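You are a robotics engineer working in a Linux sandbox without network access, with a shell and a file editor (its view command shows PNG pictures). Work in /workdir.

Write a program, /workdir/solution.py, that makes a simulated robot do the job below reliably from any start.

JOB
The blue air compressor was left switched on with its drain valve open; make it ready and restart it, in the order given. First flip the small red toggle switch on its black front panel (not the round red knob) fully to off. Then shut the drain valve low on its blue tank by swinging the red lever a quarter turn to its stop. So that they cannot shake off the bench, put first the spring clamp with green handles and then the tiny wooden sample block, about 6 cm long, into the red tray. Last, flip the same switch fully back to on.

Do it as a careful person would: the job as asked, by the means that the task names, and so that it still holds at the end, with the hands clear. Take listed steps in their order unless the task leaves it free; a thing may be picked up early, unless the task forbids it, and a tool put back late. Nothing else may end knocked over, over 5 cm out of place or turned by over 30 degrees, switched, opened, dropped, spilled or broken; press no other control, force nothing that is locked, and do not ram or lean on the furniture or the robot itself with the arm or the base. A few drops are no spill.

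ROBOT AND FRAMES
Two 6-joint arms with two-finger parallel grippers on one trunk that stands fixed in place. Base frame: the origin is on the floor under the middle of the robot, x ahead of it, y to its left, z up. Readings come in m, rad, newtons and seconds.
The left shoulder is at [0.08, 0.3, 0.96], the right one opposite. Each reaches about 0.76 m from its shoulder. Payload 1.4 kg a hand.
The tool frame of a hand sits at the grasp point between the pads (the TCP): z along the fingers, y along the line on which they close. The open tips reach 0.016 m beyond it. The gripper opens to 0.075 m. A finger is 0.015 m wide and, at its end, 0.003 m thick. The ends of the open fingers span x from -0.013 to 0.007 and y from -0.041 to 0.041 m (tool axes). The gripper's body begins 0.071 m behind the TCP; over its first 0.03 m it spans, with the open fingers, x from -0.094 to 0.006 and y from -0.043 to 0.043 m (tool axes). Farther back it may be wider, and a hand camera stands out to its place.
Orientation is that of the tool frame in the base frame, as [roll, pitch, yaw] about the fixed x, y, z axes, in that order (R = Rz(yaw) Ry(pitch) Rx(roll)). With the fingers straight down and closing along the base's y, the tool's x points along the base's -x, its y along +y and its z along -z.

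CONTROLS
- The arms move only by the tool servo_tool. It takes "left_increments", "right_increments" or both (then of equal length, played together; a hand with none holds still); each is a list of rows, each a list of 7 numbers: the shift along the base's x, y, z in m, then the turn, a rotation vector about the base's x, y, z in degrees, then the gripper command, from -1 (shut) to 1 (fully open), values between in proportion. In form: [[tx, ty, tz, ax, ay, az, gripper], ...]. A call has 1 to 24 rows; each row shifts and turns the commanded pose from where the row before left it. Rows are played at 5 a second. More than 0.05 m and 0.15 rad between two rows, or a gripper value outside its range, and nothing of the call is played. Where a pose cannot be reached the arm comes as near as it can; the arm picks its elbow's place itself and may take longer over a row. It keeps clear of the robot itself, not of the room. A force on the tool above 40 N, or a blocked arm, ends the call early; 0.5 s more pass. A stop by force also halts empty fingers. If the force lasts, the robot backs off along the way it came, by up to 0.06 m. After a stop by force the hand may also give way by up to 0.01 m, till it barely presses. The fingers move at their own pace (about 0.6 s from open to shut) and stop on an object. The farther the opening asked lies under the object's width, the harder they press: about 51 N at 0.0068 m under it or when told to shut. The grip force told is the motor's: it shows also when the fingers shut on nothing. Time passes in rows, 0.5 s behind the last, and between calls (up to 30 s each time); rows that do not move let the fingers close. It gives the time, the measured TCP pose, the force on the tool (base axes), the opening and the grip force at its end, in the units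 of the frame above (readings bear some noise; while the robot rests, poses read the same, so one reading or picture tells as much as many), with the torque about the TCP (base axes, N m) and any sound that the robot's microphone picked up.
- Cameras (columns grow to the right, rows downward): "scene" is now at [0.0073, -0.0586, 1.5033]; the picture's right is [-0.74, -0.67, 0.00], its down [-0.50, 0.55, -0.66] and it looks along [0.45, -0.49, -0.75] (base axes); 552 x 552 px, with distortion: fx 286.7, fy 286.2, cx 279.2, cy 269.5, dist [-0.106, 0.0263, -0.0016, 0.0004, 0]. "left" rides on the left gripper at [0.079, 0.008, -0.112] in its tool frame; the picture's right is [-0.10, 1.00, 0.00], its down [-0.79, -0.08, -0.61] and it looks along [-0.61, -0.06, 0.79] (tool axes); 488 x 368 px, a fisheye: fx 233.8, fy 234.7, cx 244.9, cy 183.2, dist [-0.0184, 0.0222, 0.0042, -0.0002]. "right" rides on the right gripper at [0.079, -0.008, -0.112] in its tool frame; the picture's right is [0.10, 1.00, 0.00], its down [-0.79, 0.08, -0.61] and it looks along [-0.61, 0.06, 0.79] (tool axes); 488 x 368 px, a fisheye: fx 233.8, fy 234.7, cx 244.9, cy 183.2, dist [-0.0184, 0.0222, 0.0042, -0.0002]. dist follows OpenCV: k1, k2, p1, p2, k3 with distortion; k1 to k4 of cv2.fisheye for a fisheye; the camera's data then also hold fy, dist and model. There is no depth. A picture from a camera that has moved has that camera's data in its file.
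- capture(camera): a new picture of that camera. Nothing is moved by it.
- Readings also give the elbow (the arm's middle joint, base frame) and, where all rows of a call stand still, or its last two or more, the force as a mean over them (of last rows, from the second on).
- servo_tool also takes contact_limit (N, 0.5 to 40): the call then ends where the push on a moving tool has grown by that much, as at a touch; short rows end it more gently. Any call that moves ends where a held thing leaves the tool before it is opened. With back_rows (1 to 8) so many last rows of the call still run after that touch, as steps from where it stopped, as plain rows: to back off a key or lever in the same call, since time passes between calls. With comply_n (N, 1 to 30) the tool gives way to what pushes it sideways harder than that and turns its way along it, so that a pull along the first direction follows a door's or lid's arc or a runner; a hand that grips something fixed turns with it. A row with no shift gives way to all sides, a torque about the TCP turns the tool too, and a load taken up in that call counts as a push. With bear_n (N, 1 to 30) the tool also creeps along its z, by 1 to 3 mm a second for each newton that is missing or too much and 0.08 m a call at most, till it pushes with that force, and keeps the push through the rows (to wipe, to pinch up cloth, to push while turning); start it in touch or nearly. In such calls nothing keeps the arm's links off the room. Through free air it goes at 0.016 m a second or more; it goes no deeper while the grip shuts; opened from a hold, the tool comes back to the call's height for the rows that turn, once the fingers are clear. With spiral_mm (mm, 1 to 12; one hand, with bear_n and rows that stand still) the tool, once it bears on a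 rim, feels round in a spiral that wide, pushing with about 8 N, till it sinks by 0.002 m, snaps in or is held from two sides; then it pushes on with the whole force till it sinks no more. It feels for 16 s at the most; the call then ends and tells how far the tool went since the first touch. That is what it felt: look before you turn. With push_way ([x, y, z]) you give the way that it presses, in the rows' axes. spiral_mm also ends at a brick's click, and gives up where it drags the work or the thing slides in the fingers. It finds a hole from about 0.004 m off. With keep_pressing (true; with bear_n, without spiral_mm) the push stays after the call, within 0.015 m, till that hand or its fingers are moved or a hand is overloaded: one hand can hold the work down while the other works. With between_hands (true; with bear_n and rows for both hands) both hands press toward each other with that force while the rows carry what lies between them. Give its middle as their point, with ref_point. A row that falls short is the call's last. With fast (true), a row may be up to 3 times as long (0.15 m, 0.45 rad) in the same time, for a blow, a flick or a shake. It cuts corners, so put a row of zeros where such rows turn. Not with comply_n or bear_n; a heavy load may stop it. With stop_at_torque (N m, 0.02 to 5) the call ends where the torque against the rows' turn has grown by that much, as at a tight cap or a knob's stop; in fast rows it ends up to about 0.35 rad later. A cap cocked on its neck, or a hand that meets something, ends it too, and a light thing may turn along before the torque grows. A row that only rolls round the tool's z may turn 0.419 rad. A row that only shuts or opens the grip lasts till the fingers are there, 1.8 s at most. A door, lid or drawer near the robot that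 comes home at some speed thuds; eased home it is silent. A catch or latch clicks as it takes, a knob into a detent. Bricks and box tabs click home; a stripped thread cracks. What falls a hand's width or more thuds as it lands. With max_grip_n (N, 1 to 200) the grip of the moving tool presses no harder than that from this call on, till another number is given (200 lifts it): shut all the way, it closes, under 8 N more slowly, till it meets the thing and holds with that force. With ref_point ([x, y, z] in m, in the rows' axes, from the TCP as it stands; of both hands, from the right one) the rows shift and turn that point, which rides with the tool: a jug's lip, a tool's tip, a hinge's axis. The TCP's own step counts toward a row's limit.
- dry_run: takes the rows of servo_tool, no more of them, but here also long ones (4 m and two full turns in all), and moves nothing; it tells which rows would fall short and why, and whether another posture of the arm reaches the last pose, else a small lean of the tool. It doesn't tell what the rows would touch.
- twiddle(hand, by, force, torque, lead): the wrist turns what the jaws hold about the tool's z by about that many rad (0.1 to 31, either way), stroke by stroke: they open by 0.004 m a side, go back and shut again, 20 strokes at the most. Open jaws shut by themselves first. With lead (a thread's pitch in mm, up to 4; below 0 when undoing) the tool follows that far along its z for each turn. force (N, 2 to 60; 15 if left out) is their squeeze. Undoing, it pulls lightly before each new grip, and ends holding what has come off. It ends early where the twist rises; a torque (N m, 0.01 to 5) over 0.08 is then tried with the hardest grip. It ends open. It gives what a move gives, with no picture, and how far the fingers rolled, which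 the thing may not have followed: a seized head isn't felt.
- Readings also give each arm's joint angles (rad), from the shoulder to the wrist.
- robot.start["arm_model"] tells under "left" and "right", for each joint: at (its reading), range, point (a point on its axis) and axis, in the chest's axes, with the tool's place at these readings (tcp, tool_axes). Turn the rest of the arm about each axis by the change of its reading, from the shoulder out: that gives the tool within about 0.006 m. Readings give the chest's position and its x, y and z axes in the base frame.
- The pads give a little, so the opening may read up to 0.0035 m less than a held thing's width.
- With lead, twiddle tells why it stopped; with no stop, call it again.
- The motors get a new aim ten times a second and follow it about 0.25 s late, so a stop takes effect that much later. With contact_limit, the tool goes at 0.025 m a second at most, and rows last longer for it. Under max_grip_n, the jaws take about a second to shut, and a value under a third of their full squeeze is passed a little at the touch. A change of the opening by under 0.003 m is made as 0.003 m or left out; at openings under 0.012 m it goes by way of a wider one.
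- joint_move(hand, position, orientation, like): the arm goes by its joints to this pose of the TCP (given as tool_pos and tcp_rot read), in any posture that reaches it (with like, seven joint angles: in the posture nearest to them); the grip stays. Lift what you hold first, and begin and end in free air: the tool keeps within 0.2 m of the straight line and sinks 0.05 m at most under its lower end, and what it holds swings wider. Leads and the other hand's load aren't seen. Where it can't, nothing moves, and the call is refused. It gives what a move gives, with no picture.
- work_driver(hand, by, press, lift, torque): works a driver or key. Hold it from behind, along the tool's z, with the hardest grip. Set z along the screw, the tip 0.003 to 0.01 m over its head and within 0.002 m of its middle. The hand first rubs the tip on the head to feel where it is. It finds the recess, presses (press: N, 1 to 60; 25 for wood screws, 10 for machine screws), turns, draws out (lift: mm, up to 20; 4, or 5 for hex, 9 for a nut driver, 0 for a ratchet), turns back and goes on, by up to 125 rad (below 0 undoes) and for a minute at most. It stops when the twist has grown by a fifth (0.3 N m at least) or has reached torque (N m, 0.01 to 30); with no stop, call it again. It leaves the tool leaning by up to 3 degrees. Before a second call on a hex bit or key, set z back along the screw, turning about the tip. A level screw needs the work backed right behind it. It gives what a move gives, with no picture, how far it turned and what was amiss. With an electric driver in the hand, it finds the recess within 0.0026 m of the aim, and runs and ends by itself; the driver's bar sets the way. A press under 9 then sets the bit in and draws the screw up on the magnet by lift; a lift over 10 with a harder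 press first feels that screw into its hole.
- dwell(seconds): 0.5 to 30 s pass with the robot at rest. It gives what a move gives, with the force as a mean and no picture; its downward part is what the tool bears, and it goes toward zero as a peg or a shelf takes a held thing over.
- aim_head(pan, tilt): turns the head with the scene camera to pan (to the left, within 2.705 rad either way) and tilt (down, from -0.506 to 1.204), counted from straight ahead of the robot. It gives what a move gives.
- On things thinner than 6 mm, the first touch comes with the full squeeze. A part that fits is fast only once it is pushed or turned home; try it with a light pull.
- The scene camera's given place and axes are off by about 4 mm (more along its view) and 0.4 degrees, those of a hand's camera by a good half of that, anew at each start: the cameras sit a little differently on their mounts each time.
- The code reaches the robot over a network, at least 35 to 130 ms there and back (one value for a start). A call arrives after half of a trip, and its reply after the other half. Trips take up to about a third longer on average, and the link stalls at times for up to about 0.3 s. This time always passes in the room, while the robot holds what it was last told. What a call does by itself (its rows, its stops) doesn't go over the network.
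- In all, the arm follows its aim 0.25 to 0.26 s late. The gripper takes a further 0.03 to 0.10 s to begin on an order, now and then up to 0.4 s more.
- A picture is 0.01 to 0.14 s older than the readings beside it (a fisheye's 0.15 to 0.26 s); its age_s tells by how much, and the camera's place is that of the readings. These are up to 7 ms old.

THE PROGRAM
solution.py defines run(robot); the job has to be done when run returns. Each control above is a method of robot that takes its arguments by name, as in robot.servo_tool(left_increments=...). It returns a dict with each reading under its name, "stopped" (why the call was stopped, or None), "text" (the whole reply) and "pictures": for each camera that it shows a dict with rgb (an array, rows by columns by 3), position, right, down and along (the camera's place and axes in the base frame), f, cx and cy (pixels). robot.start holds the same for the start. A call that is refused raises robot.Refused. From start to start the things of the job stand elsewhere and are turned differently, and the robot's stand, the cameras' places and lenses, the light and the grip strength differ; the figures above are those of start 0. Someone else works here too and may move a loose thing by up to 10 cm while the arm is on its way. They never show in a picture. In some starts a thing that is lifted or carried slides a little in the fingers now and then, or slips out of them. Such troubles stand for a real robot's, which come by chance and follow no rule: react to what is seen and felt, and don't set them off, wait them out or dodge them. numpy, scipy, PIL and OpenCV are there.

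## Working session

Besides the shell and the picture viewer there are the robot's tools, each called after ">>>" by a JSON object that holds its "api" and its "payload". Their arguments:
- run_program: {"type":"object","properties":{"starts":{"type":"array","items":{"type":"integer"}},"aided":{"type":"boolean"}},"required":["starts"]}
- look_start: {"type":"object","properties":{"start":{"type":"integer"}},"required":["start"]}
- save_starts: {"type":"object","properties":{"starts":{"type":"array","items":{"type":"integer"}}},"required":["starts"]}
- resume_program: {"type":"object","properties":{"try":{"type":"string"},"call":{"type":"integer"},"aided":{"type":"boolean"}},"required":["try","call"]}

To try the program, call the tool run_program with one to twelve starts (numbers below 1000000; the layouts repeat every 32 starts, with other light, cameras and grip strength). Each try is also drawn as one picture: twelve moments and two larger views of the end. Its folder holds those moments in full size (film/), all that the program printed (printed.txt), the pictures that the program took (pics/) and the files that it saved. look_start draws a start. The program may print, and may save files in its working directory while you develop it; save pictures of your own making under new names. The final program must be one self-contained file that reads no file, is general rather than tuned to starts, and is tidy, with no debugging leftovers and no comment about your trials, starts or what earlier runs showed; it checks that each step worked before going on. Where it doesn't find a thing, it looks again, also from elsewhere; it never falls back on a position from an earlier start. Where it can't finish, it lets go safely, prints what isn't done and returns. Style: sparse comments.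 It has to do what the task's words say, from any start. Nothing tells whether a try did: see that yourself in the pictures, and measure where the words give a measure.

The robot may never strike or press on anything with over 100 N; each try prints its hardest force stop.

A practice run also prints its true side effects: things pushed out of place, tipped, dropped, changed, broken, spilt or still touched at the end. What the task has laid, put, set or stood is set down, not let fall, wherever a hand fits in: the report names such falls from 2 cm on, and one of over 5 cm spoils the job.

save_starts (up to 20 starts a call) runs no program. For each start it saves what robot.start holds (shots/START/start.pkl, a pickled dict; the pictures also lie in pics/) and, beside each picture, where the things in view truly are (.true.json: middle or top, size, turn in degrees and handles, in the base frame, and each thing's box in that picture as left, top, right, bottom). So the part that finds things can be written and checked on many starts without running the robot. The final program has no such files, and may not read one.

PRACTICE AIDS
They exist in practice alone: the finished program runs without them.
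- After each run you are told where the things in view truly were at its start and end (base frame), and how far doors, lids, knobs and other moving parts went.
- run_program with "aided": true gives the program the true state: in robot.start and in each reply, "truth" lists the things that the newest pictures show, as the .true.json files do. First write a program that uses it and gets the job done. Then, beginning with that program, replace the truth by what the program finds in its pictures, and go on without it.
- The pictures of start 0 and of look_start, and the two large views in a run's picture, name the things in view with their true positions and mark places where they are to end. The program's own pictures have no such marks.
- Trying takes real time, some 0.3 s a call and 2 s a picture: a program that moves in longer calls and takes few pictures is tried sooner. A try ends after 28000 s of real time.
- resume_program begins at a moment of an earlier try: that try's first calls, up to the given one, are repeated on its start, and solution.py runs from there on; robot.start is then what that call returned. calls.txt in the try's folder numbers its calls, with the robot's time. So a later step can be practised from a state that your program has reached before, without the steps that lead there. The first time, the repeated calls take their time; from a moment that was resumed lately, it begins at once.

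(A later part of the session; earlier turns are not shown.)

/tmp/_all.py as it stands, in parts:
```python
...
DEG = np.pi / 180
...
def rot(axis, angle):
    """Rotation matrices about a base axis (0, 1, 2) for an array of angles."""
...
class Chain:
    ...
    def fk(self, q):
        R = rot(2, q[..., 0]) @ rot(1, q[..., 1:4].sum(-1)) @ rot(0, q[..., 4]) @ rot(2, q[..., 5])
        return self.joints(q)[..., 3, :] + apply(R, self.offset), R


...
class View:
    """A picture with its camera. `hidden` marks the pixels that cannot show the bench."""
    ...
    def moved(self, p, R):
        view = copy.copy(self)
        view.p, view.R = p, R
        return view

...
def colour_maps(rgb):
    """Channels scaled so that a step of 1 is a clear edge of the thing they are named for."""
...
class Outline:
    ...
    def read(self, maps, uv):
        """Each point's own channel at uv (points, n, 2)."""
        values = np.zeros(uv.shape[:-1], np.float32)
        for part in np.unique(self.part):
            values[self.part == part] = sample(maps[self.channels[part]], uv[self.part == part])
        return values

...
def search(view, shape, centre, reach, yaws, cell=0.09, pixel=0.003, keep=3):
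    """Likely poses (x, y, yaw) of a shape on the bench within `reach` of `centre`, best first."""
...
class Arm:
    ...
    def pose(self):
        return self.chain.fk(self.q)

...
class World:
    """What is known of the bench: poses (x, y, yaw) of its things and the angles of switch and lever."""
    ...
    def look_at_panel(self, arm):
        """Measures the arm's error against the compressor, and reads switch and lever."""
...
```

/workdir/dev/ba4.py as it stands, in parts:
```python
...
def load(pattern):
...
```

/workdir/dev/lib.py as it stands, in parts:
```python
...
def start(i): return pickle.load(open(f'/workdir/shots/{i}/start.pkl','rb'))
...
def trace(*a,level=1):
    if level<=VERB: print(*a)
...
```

View /tmp/m4.png

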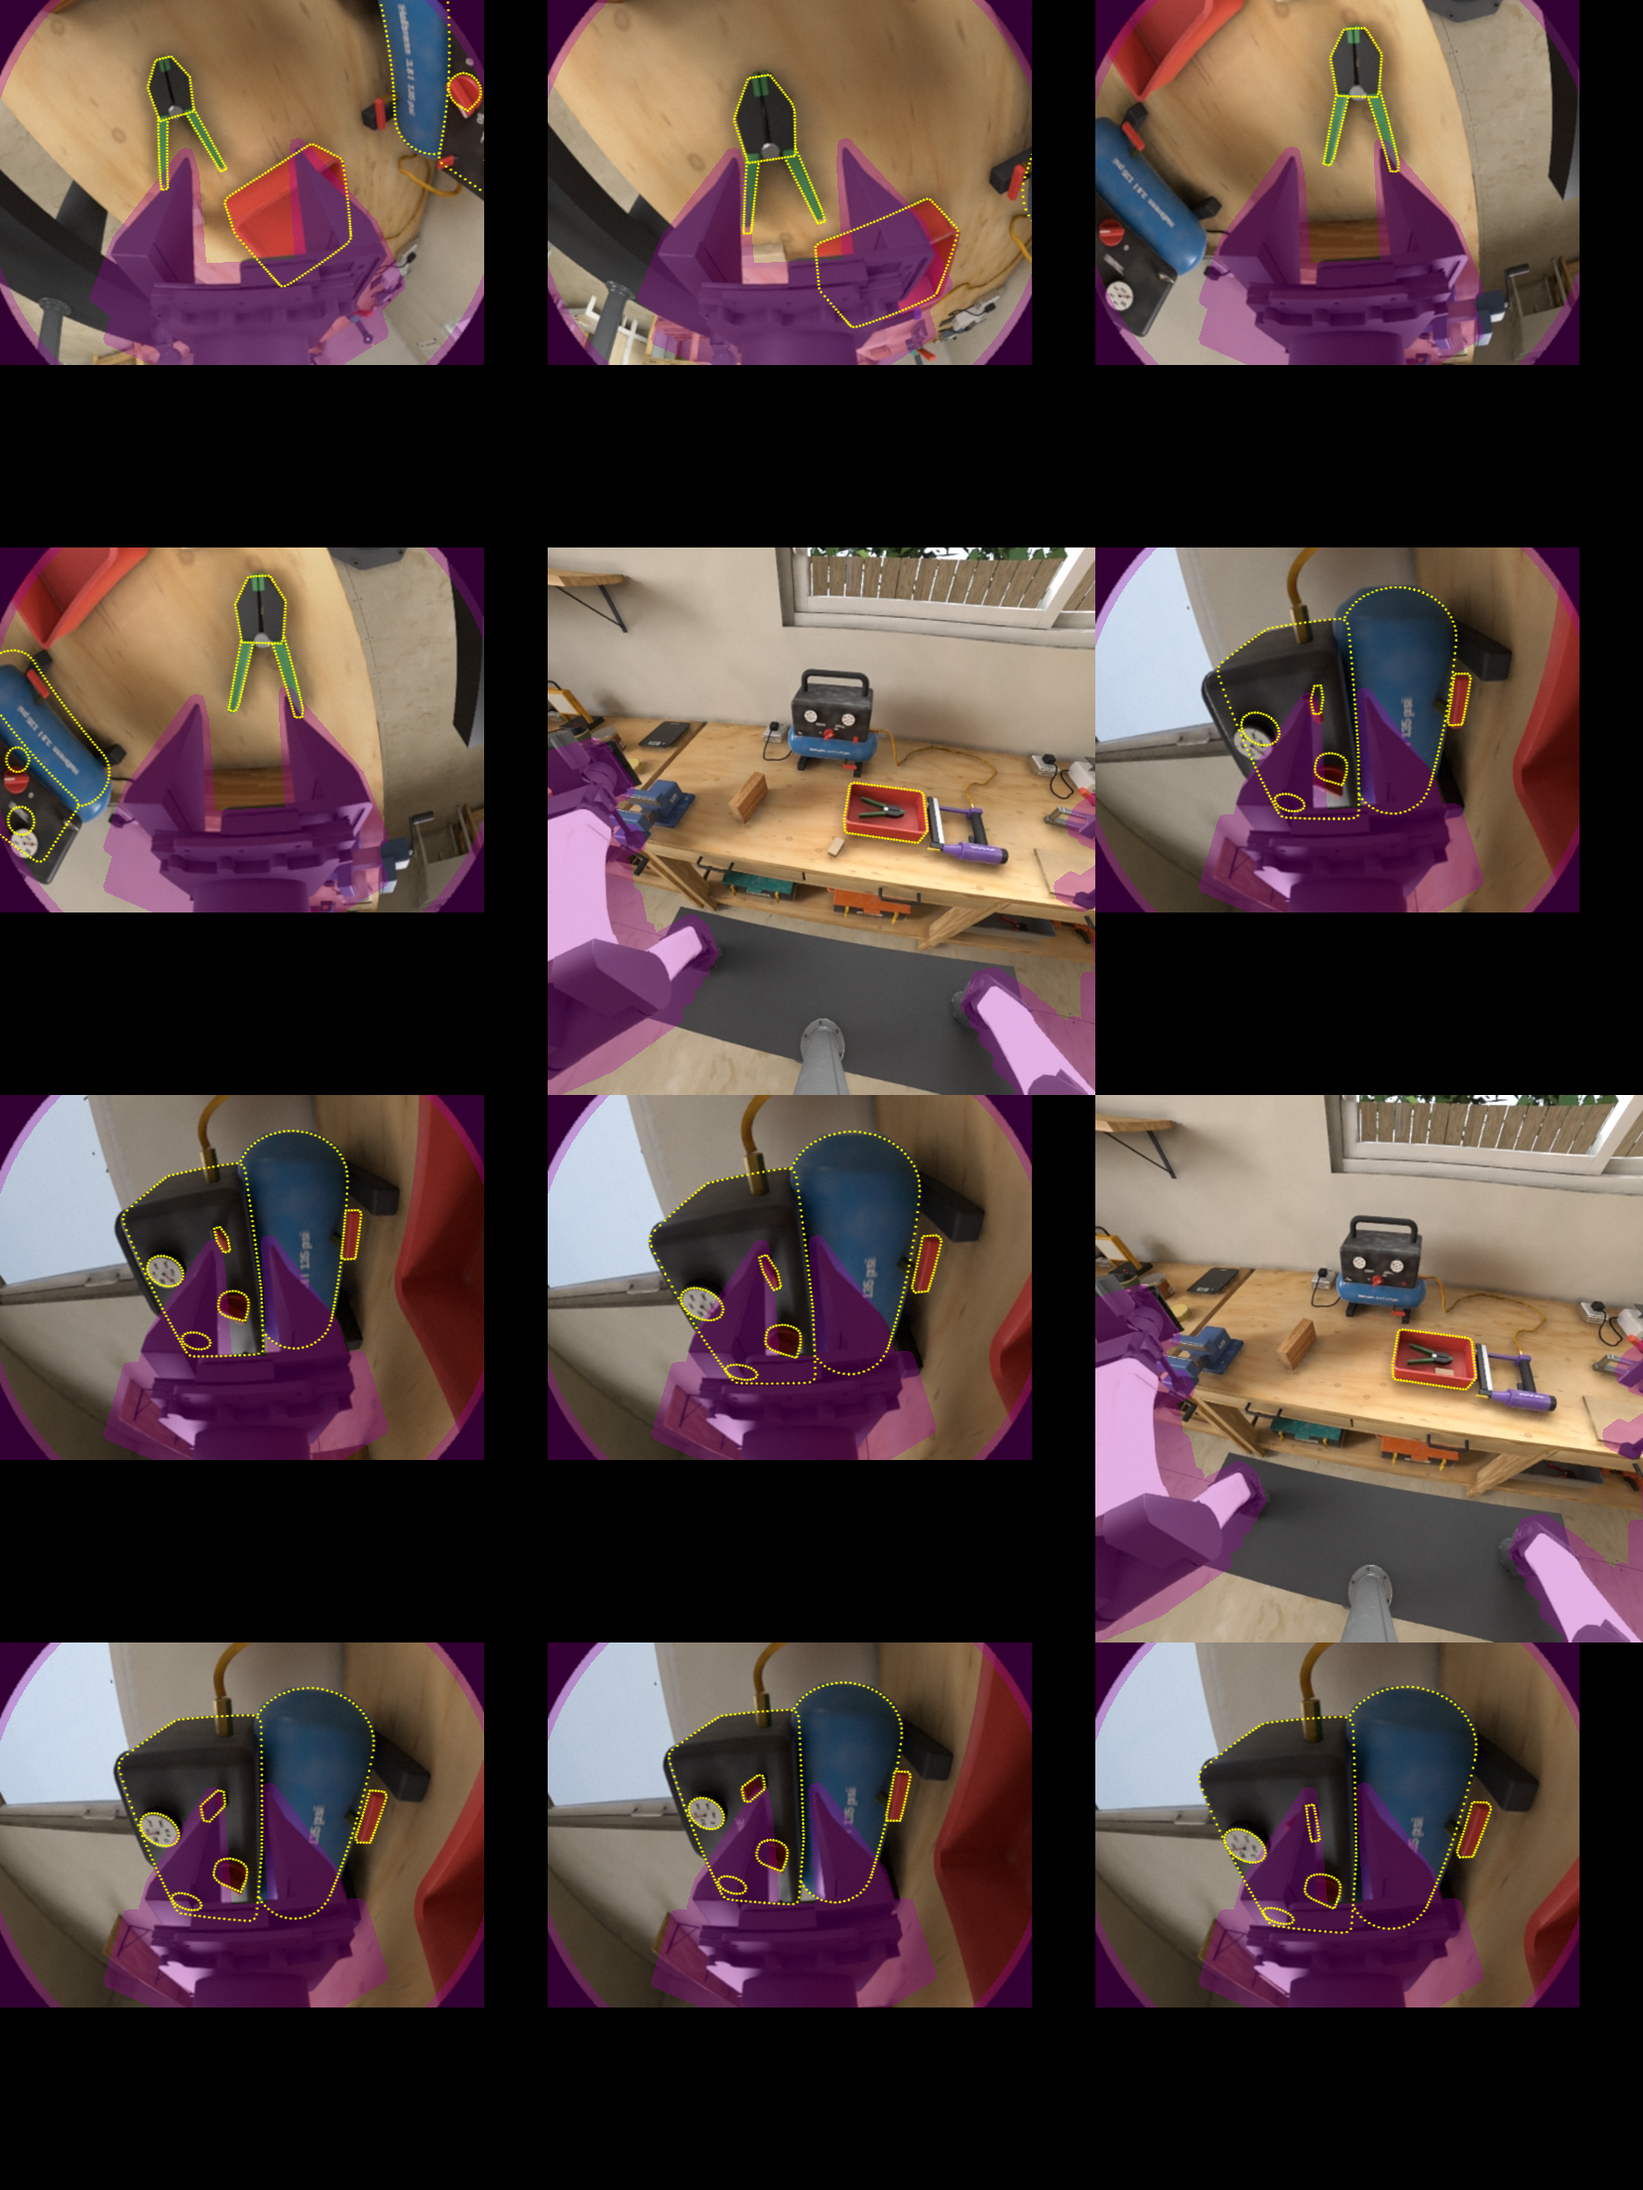

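```bash
cd /workdir; python - <<'EOF'
import glob,re,numpy as np
rows=[]
for f in sorted(glob.glob('runs/04[2-7]*/printed.txt')+glob.glob('runs/05[01]*/printed.txt')+glob.glob('runs/03[0-3]*/printed.txt')):
    for k,l in enumerate(open(f)):
        m=re.search(r'panel (\w+) \[(.*?)\] dp \[(.*?)\] angles \[(.*?)\] true (\S+) (\S+) \[(.*?)\] \[(.*?)\]',l)
        if m:
            c=np.array(m[7].split(),float); rows.append((c.sum(),f.split('/')[1],k,m[7],m[8],m[4],m[5]))
s=np.array([r[0] for r in rows]); print(len(s),np.histogram(s,[-2,2,3,3.3,3.6,4,4.4,4.8,5.2,8])[0])
for r in sorted(rows)[:25]: print(r)
EOF
cat dev/tab.py | head -30; ls runs/052_start1100/pics | grep -v json | sort -n | tr '\n' ' '; ls runs/045*/pics | head -20; cat dev/build.py
```

```text
0 [0 0 0 0 0 0 0 0 0]
import pickle, numpy as np, json,sys
def truth(i):
    T={}
    for c in ['scene','left','right']:
        for t in json.load(open(f'/workdir/shots/{i}/pics/000_{c}.true.json'))['things']: T[t['name']]=t
    return T
if __name__=='__main__':
  for i in range(32):
    s=pickle.load(open(f'/workdir/shots/{i}/start.pkl','rb'))
    T=truth(i)
    def f(n):
        if n not in T: return '-'
        t=T[n]
        return '%.3f,%.3f@%s'%(t['centre'][0],t['centre'][1],t.get('yaw',t.get('axis')))
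    print(i,'V',f('tank drain valve'),'T',f('reject tray'),'C',f('spring clamp'),'B',f('oak sample'),'L',np.round(s['left_tool_pos'],2),'R',np.round(s['right_tool_pos'],2), round(s['pictures']['scene']['f']))
000_left.png 000_right.png 000_scene.png 008_scene.png 011_scene.png 015_left.png 018_left.png 039_left.png 043_left.png 046_left.png 070_left.png 073_left.png 077_left.png 097_left.png 103_scene.png 107_left.png 110_left.png 115_left.png 118_left.png 130_left.png 146_left.png 150_scene.png 154_left.png 157_left.png 168_left.png 170_left.png 173_left.png 176_left.png 189_left.png 192_left.png 197_left.png 215_left.png runs/045_start1043/pics:
000_left.json
000_left.png
000_right.json
000_right.png
000_scene.json
000_scene.png
008_scene.json
008_scene.png
013_scene.json
013_scene.png
018_left.json
018_left.png
022_left.json
022_left.png
042_left.json
042_left.png
046_left.json
046_left.png
049_left.json
import sys,glob,re
src=''.join(open(f).read() for f in sorted(glob.glob('/workdir/dev/parts/*.py')))
if sys.argv[1:]==['final']:
    src=''.join(l for l in src.splitlines(True) if not l.rstrip().endswith('# dev'))
else:
    src+=open('/workdir/dev/harness.py').read()
    for f in sys.argv[1:]: src+='\n\n'+open(f).read()
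    src+='\n\nrun = spied(run)\n'
open('/workdir/solution.py','w').write(src); compile(src,'solution.py','exec'); print(len(src.splitlines()),'lines')
```

```bash
cd /workdir; cat dev/t60.py; echo ------; cat dev/t61.py; echo -----; cat dev/tr.sh; ls runs/047_start216; cat dev/harness.py | head -80
```

```text
import glob,re,numpy as np
rows=[]
for f in sorted(glob.glob('/workdir/runs/0[12]*/trace.txt')):
    if f.split('/')[3]<'015': continue
    for l in open(f):
        m=re.search(r'^\[\s*(\d+).*panel (\w+) \[(.*?)\] dp \[(.*?)\] angles \[(.*?)\] true (\S+) (\S+) \[(.*?)\] \[(.*?)\]',l)
        if m:
            v=lambda k:np.array(m.group(k).split(),float)
            rows.append((f.split('/')[3],int(m.group(1)),v(3),v(4),v(5),m.group(6),m.group(7),v(8),v(9)))
print(len(rows))
s=np.array([r[7].sum() for r in rows]); print(np.percentile(s,[0,1,2,5,10,50]))
for r in sorted(rows,key=lambda r:r[7].sum())[:25]: print(r[0],r[1],r[2],r[3],r[4],r[5],r[6],r[7],r[8])
E=np.array([r[2] for r in rows]); print('err sd',np.sqrt((E**2).mean(0)),'max',np.abs(E).max(0))
bad=[r for r in rows if r[6]!='None' and abs(r[4][1]-float(r[6]))>3 or r[5]!='None' and abs(r[4][0]-float(r[5]))>9]
print(len(bad))
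for r in bad: print(r[0],r[1],r[4],r[5],r[6],r[7],r[8])
------
# panel fit from a large unknown joint error
from ba4 import *
import re
k,n,scale=int(sys.argv[1]),int(sys.argv[2]),float(sys.argv[3])
rng=np.random.default_rng(k); res=[]
for d in sorted(glob.glob('/workdir/runs/02[3-9]*'))[k::n]:
    data=load(d)
    errs={}
    for l in open(d+'/trace.txt'):
        m=re.search(r'^\[\s*(\d+).*panel (\w+) \[(.*?)\] dp',l)
        if m: errs[int(m.group(1))]=np.array(m.group(3).split(),float)/1000
    for j,e in enumerate(data):
        if j%2: continue
        call=int(e['tag'].split(':')[1]); et=errs[call]
        if e['tag']=='027_start42:13': et=errs[16]
        class R: start=start(e['start']%32 if e['start']>71 else e['start'])
        w=World(R); a=w.arms[e['side']=='right']; a.width=e['width']
        delta=rng.normal(size=6)*a.DOUBT*scale
        if e['tag']=='027_start42:13': delta=et
        a.read=e['read']+et-delta
        def look():
            def at(err):
                p,Rr=a.chain.fk(a.read+err); return e['cam'].moved(p+Rr@e['cam'].p,Rr@e['cam'].R)
            return at
        a.look=look; w.poses['compressor']=e['T']+rng.normal(size=3)*[.006,.006,.012]; w.angles=np.array(e['ang'])+rng.normal(size=2)*[0,.1]
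        t=time.time(); read=w.look_at_panel(a); da=(w.angles-e['ang'])/DEG
        dp=(a.pose()[0]-a.chain.fk(e['read']+et)[0])*1000
        ok=read.all() and abs(da[0])<9 and abs(da[1])<3.5 and abs(dp[2])<6
        res.append(0 if ok else 1 if not read.any() else 2)
        if not ok or e['tag']=='027_start42:13': print(e['tag'],read,np.round(da),np.round(dp),np.round(delta*1000),'%.1fs'%(time.time()-t))
print(np.bincount(res,minlength=3))
-----
#!/bin/bash
# tr.sh run [from to]: short trace
f=$(ls -d /workdir/runs/$1* | head -1)/trace.txt
if [ -n "$2" ]; then awk -F'[][ ]+' -v a=$2 -v b=$3 '$2>=a && $2<=b' $f | grep -v capture | cut -c1-175
else grep -v ' go \|capture\|travel\|twist' $f | sed 's/ \[ *-\?[0-9]*\.\( \+-\?[0-9]*\.\)\{5\}\] dp/ dp/' | cut -c1-150; fi
calls.txt
film
film.png
fit_010_block.jpg
fit_010_clamp.jpg
fit_010_timber.jpg
fit_010_tray.jpg
fit_014_panel.jpg
fit_017_panel.jpg
fit_033_panel.jpg
fit_039_panel.jpg
fit_042_panel.jpg
fit_049_panel.jpg
fit_052_panel.jpg
fit_066_panel.jpg
fit_069_panel.jpg
fit_072_panel.jpg
fit_085_panel.jpg
fit_088_panel.jpg
fit_091_panel.jpg
fit_104_panel.jpg
fit_107_panel.jpg
fit_110_panel.jpg
fit_123_panel.jpg
fit_126_panel.jpg
fit_129_panel.jpg
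fit_142_panel.jpg
fit_145_panel.jpg
fit_148_panel.jpg
fit_162_panel.jpg
fit_167_block.jpg
fit_167_clamp.jpg
fit_167_tray.jpg
fit_170_clamp.jpg
fit_177_clamp.jpg
fit_181_clamp.jpg
fit_184_clamp.jpg
fit_197_tray.jpg
fit_207_clamp.jpg
fit_211_block.jpg
fit_211_tray.jpg
fit_214_block.jpg
fit_218_block.jpg
fit_222_block.jpg
fit_225_block.jpg
fit_234_tray.jpg
fit_236_clamp.jpg
fit_246_block.jpg
fit_249_panel.jpg
fit_252_panel.jpg
fit_268_panel.jpg
log.pkl
look_170.pkl
look_177.pkl
look_181.pkl
look_184.pkl
look_197.pkl
look_207.pkl
look_214.pkl
look_218.pkl
look_222.pkl
look_225.pkl
look_234.pkl
look_236.pkl
look_246.pkl
pics
printed.txt
solution.py
trace.txt


import pickle, time
np.set_printoptions(precision=3, suppress=True, linewidth=170)
VERBOSE = 1
LIMIT = [460]
STATE = {'truth': {}, 't': 0.0, 'n': 0, 'pic': 0, 'log': []}


def trace(*a, level=1):
    line = '[%3d %5.1f] ' % (STATE['n'], STATE['t']) + ' '.join(str(x) for x in a)
    with open('trace.txt', 'a') as f:
        f.write(line + '\n')
    if level <= VERBOSE - 1:
        print(line)


def true_poses(T):
    o = {}
    if 'tank drain valve' in T:
        v = T['tank drain valve']; yaw = np.arctan2(-v['axis'][1], -v['axis'][0]); o['compressor'] = np.r_[np.array(v['pivot'][:2]) + rot(2, yaw)[:2, :2] @ [0.005, 0.06], yaw]
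    for k, n in (('tray', 'reject tray'), ('block', 'oak sample'), ('timber', 'newel block')):
        if n in T: o[k] = np.r_[T[n]['centre'][:2], T[n]['yaw'] * DEG]
    if 'spring clamp' in T:
        t = T['spring clamp']; y = t['yaw'] * DEG; o['clamp'] = np.r_[np.array(t['centre'][:2]) - rot(2, y)[:2, :2] @ [-0.0129, 0.0218], y]
    return o


def versus(name, pose):
    T = true_poses(STATE['truth'])
    if name not in T or pose is None: return np.round(pose, 3) if pose is not None else ''
    d = pose - T[name]
    return 'off %.0f %.0f %.0f' % (d[0] * 1000, d[1] * 1000, wrap(d[2], 2 * np.pi if name == 'clamp' else np.pi) / DEG)


def now(name):
    return STATE['truth'].get(name, {}).get('now')


def snap(view, shapes, tag):
    im = view.rgb[:, :, ::-1].copy()
    im[view.hidden > 0] = (im[view.hidden > 0] * 0.8 + [30, 0, 30]).astype(np.uint8)
    for sh in shapes:
        o = Outline(view, sh, 3); uv, n = o.drawn(sh, view.project)
        for p in uv[::2]:
            if np.abs(p).max() < 2000: cv2.circle(im, tuple((p * 16).astype(int)), 10, (0, 255, 255), -1, cv2.LINE_AA, 4)
    cv2.imwrite('fit_%03d_%s.jpg' % (STATE['n'], tag), im, [cv2.IMWRITE_JPEG_QUALITY, 92])


class Spy:
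    def __init__(self, robot):
        self._r, self.start, self.Refused = robot, robot.start, robot.Refused
        self._see(robot.start)

    def _see(self, r):
        for t in r.get('truth') or []: STATE['truth'][t['name']] = t
        STATE['t'] = r.get('t', STATE['t'])

    def __getattr__(self, name):
        f = getattr(self._r, name)
        def call(**kw):
            if STATE['n'] > LIMIT[0]: raise SystemExit('dev call limit')
            r = f(**kw); STATE['n'] += 1; self._see(r)
            extra = {k: v for k, v in r.items() if not (k.startswith(('left', 'right', 'chest', 'head')) or k in ('t', 'text', 'truth', 'pictures', 'stopped', 'stops so far'))}
            if extra or r.get('stopped'): trace('   !', name, extra, r.get('stopped'), level=2)
            if name == 'capture': STATE['pic'] = r
            if name == 'dwell': STATE['dwell'] = r
            STATE['log'].append((name, {k: v for k, v in kw.items()}, {k: v for k, v in r.items() if k != 'pictures'}))
            return r
        return call


def spied(run):
    def go(robot):
        try:
            run(Spy(robot))
        finally:
            pickle.dump(STATE['log'], open('log.pkl', 'wb'))
    return go
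```

```bash
cd /workdir; cat dev/ba4.py; cat dev/parts/00_head* dev/parts/40_room*; cd dev; sed -i "s#runs/0\[12\]\*#runs/0[2-5]*#" t60.py; python t60.py | cut -c1-220
```

```text
# calibrate the compressor model on the hand pictures of the panel
from t13 import *
lib.VERB=0
P=dict(hx0=.006,hx1=.144,hy=.123,hz0=.155,hz1=.283,tx=.079,tz=.091,tr=.0606,th=.1187,tc=.0525,gx=-.0112,gy=.06,gz=.2402,gr=.0203,kr=.019,kd=-.006,kf=-.02,kw=.002,kl=.0187,
       p0=-.025,p1=-.0035,pw=.0068,pt=.0035,lt=.0039,l0=-.0432,l1=.0048,lw=.0062,vx=-.008,ch=.005)
names=list(P); g0=np.array(list(P.values()))
def shape(g,sw,lv):
    p=type('p',(),dict(zip(names,g)))
    paddle=box((p.p0,p.p1),(-p.pw,p.pw),(-p.pt,p.pt))@rot(1,sw).T+SWITCH_PIVOT
    lever=box((-p.lt,p.lt),(p.l0,p.l1),(-p.lw,p.lw))@rot(0,-lv).T+[p.vx,-.06,.052]
    knob=np.vstack([ring(0,0,.178,p.kr),ring(p.kd,0,.178,p.kr),box((p.kf,0),(-p.kw,p.kw),(-p.kl,p.kl))@rot(0,45*DEG).T+[0,0,.178]])
    hz,hh=(p.hz0+p.hz1)/2,(p.hz1-p.hz0)/2
    housing=np.array([(x,y,z+hz) for x,c in ((p.hx0,p.ch),(p.hx0+p.ch,0),(p.hx1,0)) for y,z in rounded(p.hy-c,hh-c,0.012-c)])
    tank=np.array([(p.tx+p.tr*np.cos(b)*np.cos(a),s*(p.th+p.tc*np.sin(b)),p.tz+p.tr*np.cos(b)*np.sin(a)) for s in (-1,1) for b in np.linspace(0,1.45,7) for a in np.arange(32)*np.pi/16])
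    return [('red',paddle),('red',lever),('red',knob),('bright',ring(p.gx,-p.gy,p.gz,p.gr)),('bright',ring(p.gx,p.gy,p.gz,p.gr)),('black',housing),('blue',tank)]
def load(pattern):
  data=[]
  for d in sorted(glob.glob(pattern)):
    if not os.path.exists(d+'/log.pkl'): continue
    log=pickle.load(open(d+'/log.pkl','rb')); n0=int(d.split('start')[1])
    class R: start=start(n0%32 if n0>71 else n0)
    w=World(R); TT={}
    caps=[n for n,(name,kw,r) in enumerate(log) if name=='capture']; pics=sorted(glob.glob(d+'/pics/*.png'))[3:]
    for n,f in zip(caps,pics):
        side=log[n][1]['camera']
        for t in log[n][2].get('truth') or []: TT[t['name']]=t
        if not os.path.exists(d+'/fit_%03d_panel.jpg'%(n+1)): continue
        a=w.arms[side=='right']; a.note(log[n-1][2]); pic=loadpic(f[:-4]); v0=View(pic); p,Rr=a.chain.fk(a.read)
        r,g_,b=np.moveaxis(cv2.GaussianBlur(pic['rgb'].astype(np.float32),(0,0),.7),-1,0)
        v0.maps['black']=-np.log(np.maximum(r,b)+15)/.3
        cam=v0.moved(Rr.T@(v0.p-p),Rr.T@v0.R).without(hand_parts(a.width)[:3],4)
        data.append(dict(tag=d[14:]+':%d'%(n+1),cam=cam,p=p,R=Rr,T=true_poses(TT)['compressor'],ang=(np.radians(TT['compressor switch']['now']),np.radians(abs(TT['tank drain valve']['now']))),x=np.zeros(6),read=a.read,chain=a.chain,width=a.width,side=side,start=n0))
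  return data
def views(e,x):
    Rt=e['R']@Rotation.from_rotvec(x[3:]).as_matrix(); return e['cam'].moved(e['p']+x[:3]+Rt@e['cam'].p,Rt@e['cam'].R)
if __name__=='__main__':
  data=load('/workdir/runs/01[2-9]*')[::2]; print(len(data))
  sig=np.r_[[.012]*3,[.06]*3]
  for e in data:
    sh=at_pose(shape(g0,*e['ang']),e['T'])
    x=align(lambda x:views(e,x),np.zeros(6),sig,sh); e['x']=refine(lambda x:(views(e,x),sh),x,np.zeros(6),sig,(14,10,8,6,4))
  g=g0.copy()
  for it,reach in enumerate((10,8,6,5,4,3,3,2)):
    A=np.zeros((len(g)+6*len(data),)*2); b=np.zeros(len(A))
    for k,e in enumerate(data):
        idx=np.r_[np.arange(len(g)),len(g)+6*k+np.arange(6)]; x=e['x']; vv=views(e,x); S=lambda g:at_pose(shape(g,*e['ang']),e['T']); sh=S(g)
        o=Outline(vv,sh,3); uv,n=o.drawn(sh,vv.project)
        along=np.arange(-reach,reach+.1,.25); pr=uv[:,None]+along[:,None]*n[:,None]
        drop=o.read(vv.maps,pr-n[:,None])-o.read(vv.maps,pr+n[:,None]); best=(drop*np.exp(-.5*(along/reach)**2)).argmax(1); off=along[best]; peak=drop.max(1)
        wt=np.clip(peak/.5-.3,0,1)*(sample(vv.hidden.astype(np.float32),pr,1.0).max(1)<.01)/(1+(off/(reach/2))**2)**2*0.2
        J=np.zeros((len(uv),len(idx))); pts=o.points(sh)
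        for i in range(len(idx)):
            d=np.zeros(len(idx)); d[i]=1e-4
            J[:,i]=(((vv.project(o.points(S(g+d[:len(g)]))) if i<len(g) else views(e,x+d[len(g):]).project(pts))-uv)*n).sum(1)/1e-4
        A[np.ix_(idx,idx)]+=J.T@(wt[:,None]*J); b[idx]+=J.T@(wt*off)
    sg=np.r_[np.full(len(g),0.002),np.tile(sig,len(data))]; cur=np.r_[g-g0,np.concatenate([e['x'] for e in data])]
    step=np.linalg.solve(A+np.diag(sg**-2),b-cur/sg**2); g+=step[:len(g)]
    for k,e in enumerate(data): e['x']=e['x']+step[len(g)+6*k:][:6]
  print({n:(round(float(x0*1000),1),round(float(x*1000),1)) for n,x0,x in zip(names,g0,g)})
  C=np.array([match(views(e,e['x']),at_pose(shape(g,*e['ang']),e['T']))[0] for e in data]); print(np.round(np.percentile(C,(10,50,90),axis=0),2))
  tile([draw(views(e,e['x']),[at_pose(shape(g,*e['ang']),e['T'])],1,False) for e in data[::len(data)//12][:12]],4,'/tmp/a.png')
  pickle.dump(g,open('/tmp/g.pkl','wb'))
"""Switch the compressor off, shut its drain valve, clear clamp and block into the tray, switch it on."""
import copy
import itertools
from typing import NamedTuple

import cv2
import numpy as np
from scipy.optimize import least_squares
from scipy.spatial import ConvexHull
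from scipy.spatial.transform import Rotation

UP = np.array([0.0, 0.0, 1.0])
DEG = np.pi / 180
BENCH = 0.88




# Clearance: a hand is a cloud of points, a thing on the bench a few boxes (x, y, z ranges in its own frame).

PADDLE_BOX = ((-0.025, 0.0), (-0.097, -0.083), (0.164, 0.192))
LEVER_BOX = ((-0.012, 0.03), (-0.105, -0.05), (0.04, 0.096))
BOXES = {
    'compressor': [((0.0, 0.15), (-0.128, 0.128), (0.152, 0.37)), ((-0.012, 0.0), (-0.082, 0.082), (0.22, 0.262)),
                   ((-0.022, 0.0), (-0.02, 0.02), (0.158, 0.198)), ((-0.03, 0.0), (0.08, 0.12), (0.15, 0.2)),
                   ((0.015, 0.145), (-0.172, 0.172), (0.0, 0.16)), ((0.006, 0.15), (-0.132, -0.104), (0.0, 0.028)),
                   PADDLE_BOX, LEVER_BOX],
    'tray': [((-0.124, 0.124), sorted((s * 0.081, s * 0.089)), (0.0, TRAY_TOP)) for s in (-1, 1)] +
            [(sorted((s * 0.115, s * 0.124)), (-0.089, 0.089), (0.0, TRAY_TOP)) for s in (-1, 1)],
    'timber': [((-0.08, 0.08), (-0.019, 0.019), (0.0, 0.089))],
    'clamp': [((-0.02, 0.062), (-0.024, 0.024), (0.0, 0.02)), ((-0.055, -0.02), (-0.034, 0.034), (0.0, 0.02)),
              ((-0.087, -0.055), (-0.044, 0.044), (0.0, 0.02))],
    'block': [((-0.03, 0.03), (-0.015, 0.015), (0.0, 0.019))]}
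# Unknown things are taken to be low where the work is done, and tall to either side of it.
CLUTTER = 0.06
BOXES['compressor'] += [((-0.6, 0.2), sorted((s * 0.43, s * 1.2)), (0.0, 0.16)) for s in (-1, 1)]
LINK_RADIUS = 0.05
HOVER = 0.1


def lattice(corners, step=0.025):
    """Points over the faces of the box around these corners."""
    low, high = corners.min(0), corners.max(0)
    points = box(*(np.linspace(a, b, int((b - a) / step) + 2) for a, b in zip(low, high)))
    return points[(np.isclose(points, low) | np.isclose(points, high)).any(1)]


def pieces(x, y, z, step=0.04):
    """A box cut up so that a fisheye hardly bends the edges of a piece."""
    xs, ys = (np.linspace(a, b, int((b - a) / step) + 2) for a, b in (x, y))
    return [box(xs[i:i + 2], ys[j:j + 2], z) for i in range(len(xs) - 1) for j in range(len(ys) - 1)]


def hand_points(opening):
    """The points of the fingers, of the rest of the hand, and of the fingers' thick roots."""
    finger, _, *rest = hand_parts(opening)
    stations = finger.reshape(4, 4, 3)
    rings = np.vstack([np.linspace(a, b, 4, endpoint=False) for a, b in zip(stations[:2], stations[1:])])
    finger = np.vstack([rings.reshape(-1, 3), (rings[:, 1] + rings[:, 3]) / 2])
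    root = np.linspace(stations[2, 1], stations[2, 3], 6)
    return np.vstack([finger, finger * [1, -1, 1]]), np.vstack([*map(lattice, rest)]), np.vstack([root, root * [1, -1, 1]])


def box_distances(points, name, pose, without=()):
    """For each box of a thing: its ranges, and how far the points lie outside it."""
    x, y, z = np.moveaxis(((points - [*pose[:2], BENCH]) @ rot(2, pose[2])).astype(np.float32), -1, 0)
    for ranges in BOXES[name]:
        if ranges not in without:
            dx, dy, dz = (np.maximum(low - v, v - high) for v, (low, high) in zip((x, y, z), ranges))
            outside = np.sqrt(np.maximum(dx, 0) ** 2 + np.maximum(dy, 0) ** 2 + np.maximum(dz, 0) ** 2)
            yield ranges, outside + np.minimum(np.maximum(np.maximum(dx, dy), dz), 0)


def distance(points, poses, without=()):
    """From each point to the nearest box of the things at these poses."""
    nearest = np.full(points.shape[:-1], 1.0, np.float32)
    for name, pose in poses.items():
        if name not in without:
            for _, outside in box_distances(points, name, pose, without):
                nearest = np.minimum(nearest, outside)
    return nearest


def clearance(points, shape):
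    """About how far the nearest of these points lies outside a shape."""
    faces = [ConvexHull(corners).equations for _, corners in shape if np.ptp(corners[:, 2])]
    return min((points @ planes[:, :3].T + planes[:, 3]).max(1).min() for planes in faces)


def carried(points, p, R):
    return p[..., None, :] + points @ np.swapaxes(R, -1, -2)


def short(value, wanted):
    """By what share a value falls short of what is wanted, squared."""
    return np.maximum(1 - value / wanted, 0) ** 2
1261
[1.9  4.36 4.7  4.8  5.   5.7 ]
027_start42 13 [-4. 16. 17. 63. 16. 51.] [ -6.  -2. -31.] [-21.4  87.4] 23.9 90.0 [ 0.7  0.4 -0.   0.4  0.   0.4  0. ] [0.7 0.9]
024_start59 85 [  4.  -5.  -4. -15.  -1.   6.] [0. 4. 7.] [-26.5  46.4] -24.0 47.6 [0.9 1.  0.  0.7 0.  0.3 0.6] [1. 1.]
030_start158 67 [  0.  -8.  -4.  -0.  -4. -27.] [1. 0. 9.] [-26.6  46.8] -24.0 48.2 [1.  1.  0.  0.5 0.  0.7 0.4] [1. 1.]
030_start144 68 [ -2.  -1.  -3.   3. -22.  24.] [ 2.  3. -1.] [-25.7  29.8] -24.0 31.2 [1.  1.  0.  0.5 0.  0.7 0.5] [1. 1.]
030_start144 65 [ -1.   0.  -4.   2. -21.  23.] [ 2.  3. -1.] [-25.9  30. ] -24.0 31.2 [1.  1.  0.  0.6 0.  0.7 0.5] [1. 1.]
030_start144 82 [ -3.   0.  -3.   0. -18.  26.] [ 2.  1. -1.] [-26.6  14.8] -24.0 16.2 [1.  1.  0.  0.6 0.  0.7 0.5] [1. 1.]
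030_start158 64 [  2.  -9.  -4.   0.  -3. -25.] [2. 1. 9.] [-29.2  47.2] -24.0 48.2 [1.  1.  0.  0.7 0.  0.8 0.4] [1. 1.]
030_start158 82 [ -1.  -9.  -6.   5.   2. -28.] [ 0. -1.  9.] [-25.8  25.2] -24.0 26.1 [1.  1.  0.  0.7 0.  0.8 0.4] [1. 1.]
024_start59 82 [ 4. -6. -5. -9.  1.  8.] [-0.  3.  7.] [-27.4  46.7] -24.0 47.6 [1.  1.  0.  0.7 0.  0.5 0.7] [1. 1.]
032_start173 17 [ -3.  -3.   3. -27. -21. -62.] [0. 1. 9.] [29.2 88.6] 23.9 90.0 [ 1.   1.   0.9  0.9 -0.9  0.5  0.6] [1. 1.]
028_start62 84 [  5.  -4.  -4.  -6. -15. -18.] [4. 4. 7.] [-28.2  23.3] -24.0 25.1 [1.  1.  0.  0.8 0.  0.8 0.5] [1. 1.]
023_start2 185 [ 13.   4.  -7.  54. -11.   7.] [  5.   9. -13.] [-24.8   0.3] -24.0 -0.0 [ 1.   1.   1.   0.9  0.  -0.2  0.6] [1. 1.]
030_start134 99 [  0.  -1.  -7. -21.  17.  -7.] [ 2. -3.  9.] [-26.8  29.8] -24.0 31.3 [1.  1.  0.  0.6 0.4 0.8 0.5] [1. 1.]
032_start152 207 [ 16. -55.  70. -68.  -3.  -5.] [-14.   5.  19.] [-22.7   0.6] -24.0 -0.0 [ 0.9  1.   1.   1.   0.  -0.1  0.6] [1. 1.]
028_start62 87 [  6.  -3.  -5.  -4. -12. -13.] [4. 5. 6.] [-27.6  22.8] -24.0 25.1 [1.  1.  0.  0.5 0.7 0.8 0.4] [1. 1.]
029_start139 338 [-29. -52.  43. -61. -54.  -3.] [-12.  -6.  28.] [-20.4   1.5] -24.0 -0.0 [ 0.9  1.   1.   1.   0.  -0.1  0.7] [1. 1.]
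030_start136 211 [ -1. -39.  62. -39. -35.  -1.] [-7.  0.  6.] [-23.7   0.3] -24.0 -0.0 [ 1.   1.   1.   1.   0.  -0.1  0.7] [1. 1.]
030_start139 155 [-27. -52.  38. -54. -50.  -8.] [-11.  -6.  28.] [-19.7   2. ] -24.0 -0.0 [0.9 1.  1.  1.  0.  0.  0.7] [1. 1.]
032_start152 211 [ 15. -42.  59. -75.   6.  -1.] [-12.   4.  18.] [-21.3  -0.5] -24.0 -0.0 [0.9 1.  1.  1.  0.  0.2 0.5] [1. 1.]
032_start174 159 [ -4.  -5.  -2. -17. -43.  70.] [1. 4. 6.] [-22.3   0. ] -24.0 -0.0 [1.  1.  1.  1.  0.  0.1 0.5] [1. 1.]
029_start128 156 [ 18.  23. -20.  73.  -5. -27.] [ 12.   8. -19.] [-25.1   0.7] -24.0 -0.0 [1.  1.  0.9 1.  0.  0.3 0.4] [1. 1.]
020_start14 217 [-16. -12.   7. -27. -32.  66.] [-5. -4.  8.] [29.2  0.4] 24.0 -0.0 [1.  1.  1.  1.  0.  0.1 0.6] [1. 1.]
029_start133 183 [  8.  15. -15.  24.  -6.  63.] [  5.   5. -11.] [-23.   -0.1] -24.0 -0.0 [1.  1.  1.  1.  0.  0.1 0.6] [1. 1.]
029_start139 341 [-24. -41.  39. -71. -50.   3.] [-9. -5. 26.] [-20.8   0.4] -24.0 -0.0 [0.9 1.  0.9 1.  0.  0.3 0.6] [1. 1.]
032_start188 190 [ -3.  -5.  11.  -3. -12.  78.] [-1.  1. -5.] [-21.4   0.9] -24.0 -0.0 [0.9 1.  0.9 1.  0.  0.3 0.6] [1. 1.]
err sd [ 7.42693728 12.32802395 14.43904852 42.33754696 17.66082777 34.05692161] max [ 36.  71. 109. 116.  54.  83.]
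12
023_start37 80 [-25.7  -3.2] -24.0 -0.0 [0.7 1.  1.  0.8 1.  0.8 0.5] [1.  0.9]
024_start48 13 [31.5 86.5] 23.9 90.0 [1.  1.  1.  1.  0.  0.7 0.6] [1. 1.]
027_start42 13 [-21.4  87.4] 23.9 90.0 [ 0.7  0.4 -0.   0.4  0.   0.4  0. ] [0.7 0.9]
028_start42 13 [18.9 85.9] 23.9 90.0 [1.  1.  1.  1.  0.  0.4 0.6] [0.8 1. ]
028_start42 16 [28.8 86.1] 23.9 90.0 [1.  1.  1.  1.  0.  0.4 0.5] [1. 1.]
028_start42 33 [-26.4  86.9] -24.0 90.0 [1.  1.  1.  1.  0.  0.6 0.6] [1. 1.]
029_start138 16 [28.2 86.9] 23.9 90.0 [1.  1.  0.9 0.9 0.  0.7 0.4] [1. 1.]
029_start139 14 [33.  88.2] 23.9 90.0 [1.  1.  1.  1.  1.  0.5 0.7] [1. 1.]
029_start140 32 [-28.4  86.8] -24.0 90.0 [1.  1.  1.  1.  0.  0.7 0.5] [1. 1.]
032_start175 17 [27.9 86.9] 23.9 90.0 [1.  1.  0.9 1.  0.  0.7 0.6] [1. 1.]
047_start1048 15 [29.9 86.9] 23.9 90.0 [1.  1.  1.  1.  0.  0.6 0.8] [1. 1.]
051_start1083 34 [-23.6  86.5] -24.0 90.0 [1.  1.  1.  1.  0.  0.7 0.7] [0.9 1. ]
```

```bash
cd /workdir/dev; cp -r parts parts_v32b 2>/dev/null; diff -r parts parts_v32 && rm -r parts_v32b; cat > t75.py <<'EOF'
# dataset of panel pictures with their fitted errors
from ba4 import *
import re
out=[]
for d in sorted(glob.glob('/workdir/runs/02[89]*')+glob.glob('/workdir/runs/03[02]*')+glob.glob('/workdir/runs/04[27]*')+glob.glob('/workdir/runs/051*')):
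    try: data=load(d)
    except Exception as e: print(d,repr(e)[:80]); continue
    errs={}
    for l in open(d+'/trace.txt'):
        m=re.search(r'^\[\s*(\d+).*panel (\w+) \[(.*?)\] dp',l)
        if m: errs[int(m.group(1))]=np.array(m.group(3).split(),float)/1000
    calls=[int(e['tag'].split(':')[1]) for e in data]
    first=[k for k,c in enumerate(calls) if k==0 or c-calls[k-1]>40 or data[k]['side']!=data[k-1]['side'] or k==3]
    for k in first:
        e=data[k]; e['et']=errs[calls[k]]; e['cam'].maps=None; out.append(e)
print(len(out)); pickle.dump([{**e,'cam':e['cam'].__dict__,'chain':None} for e in out],open('/tmp/panels.pkl','wb'))
EOF
time python t75.py 2>&1 | tail; cat > t76.py <<'EOF'
# stress test: head camera's compressor off along its view, arm error off
from lib import *
import lib
lib.VERB=0
k,n,scale,depth=int(sys.argv[1]),int(sys.argv[2]),float(sys.argv[3]),float(sys.argv[4])
res=[]; T0=time.time(); dps=[]; des=[]
for j,e in list(enumerate(pickle.load(open('/tmp/panels.pkl','rb'))))[k::n]:
    rng=np.random.default_rng(j)
    cam=View.__new__(View); cam.__dict__=dict(e['cam']); cam.maps=colour_maps(cam.rgb)
    class R: start=start(e['start']%32 if e['start']>71 else e['start'])
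    w=World(R); a=w.arms[e['side']=='right']; a.width=e['width']; a.read=e['read']
    def look():
        def at(err):
            p,Rr=a.chain.fk(a.read+err); return cam.moved(p+Rr@cam.p,Rr@cam.R)
        return at
    a.look=look
    key='/tmp/ref_%d.pkl'%j
    if not os.path.exists(key):
        a.error=e['et']*[.5,.3,.3,1,1,1]; w.poses['compressor']=e['T'].copy(); w.angles=np.array(e['ang']); r=w.look_at_panel(a); r=w.look_at_panel(a)
        pickle.dump((r,a.error,w.poses['compressor']),open(key,'wb')); w.seen_from={}
    r0,et,C=pickle.load(open(key,'rb'))
    if not r0.any(): print('no ref',e['tag']); continue
    rel=lambda p,c:(p-[*c[:2],0])@rot(2,c[2]); ref=rel(a.chain.fk(e['read']+et)[0],C)
    delta=rng.normal(size=6)*a.DOUBT*scale*[.7,.7,.7,1,.7,1]
    a.read=e['read']+et-delta; a.error=np.zeros(6)
    u=C[:2]/np.hypot(*C[:2]); d=depth*rng.choice([-1,1])
    w.poses['compressor']=C+np.r_[u*d,0]+rng.normal(size=3)*[.005,.005,.015]; w.angles=np.array(e['ang'])+rng.normal(size=2)*[0,.1]
    t=time.time(); read=w.look_at_panel(a); da=(w.angles-e['ang'])/DEG*read
    dp=(rel(a.pose()[0],w.poses['compressor'])-ref)*1000
    ok=(read>=r0).all() and abs(da[0])<10 and abs(da[1])<4.5 and np.abs(dp).max()<7
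    res.append(0 if ok else 1 if not read.any() else 2)
    if read.any(): dps.append(dp); des.append(a.error-delta)
    if not ok: print(e['tag'],read,np.round(da),np.round(dp),np.round(delta*1000),d,'%.1fs'%(time.time()-t))
print('ok/unread/wrong',np.bincount(res,minlength=3),'rms dp',np.sqrt(np.mean(np.square(dps),0)),'rms err',np.round(np.sqrt(np.mean(np.square(des),0))*1000),'%.0fs'%(time.time()-T0))
EOF
export OMP_NUM_THREADS=1 OPENBLAS_NUM_THREADS=1; (python t76.py 0 2 1.0 0.022 > /tmp/o0 2>&1 & python t76.py 1 2 1.0 0.022 > /tmp/o1 2>&1; wait); cat /tmp/o0 /tmp/o1
```

```text
167
042_start223:182 [False False] [0. 0.] [39.  5. 14.] [  2.  -9.  33.  25.   3. -43.] -0.022 0.8s
ok/unread/wrong [83  1  0] rms dp [1.441 1.187 0.998] rms err [12. 11. 18. 20. 18.  6.] 73s
ok/unread/wrong [83  0  0] rms dp [1.51  1.147 1.265] rms err [12. 12. 21. 26. 18.  8.] 71s
real	0m23.286s
user	0m19.642s
sys	0m0.716s
```

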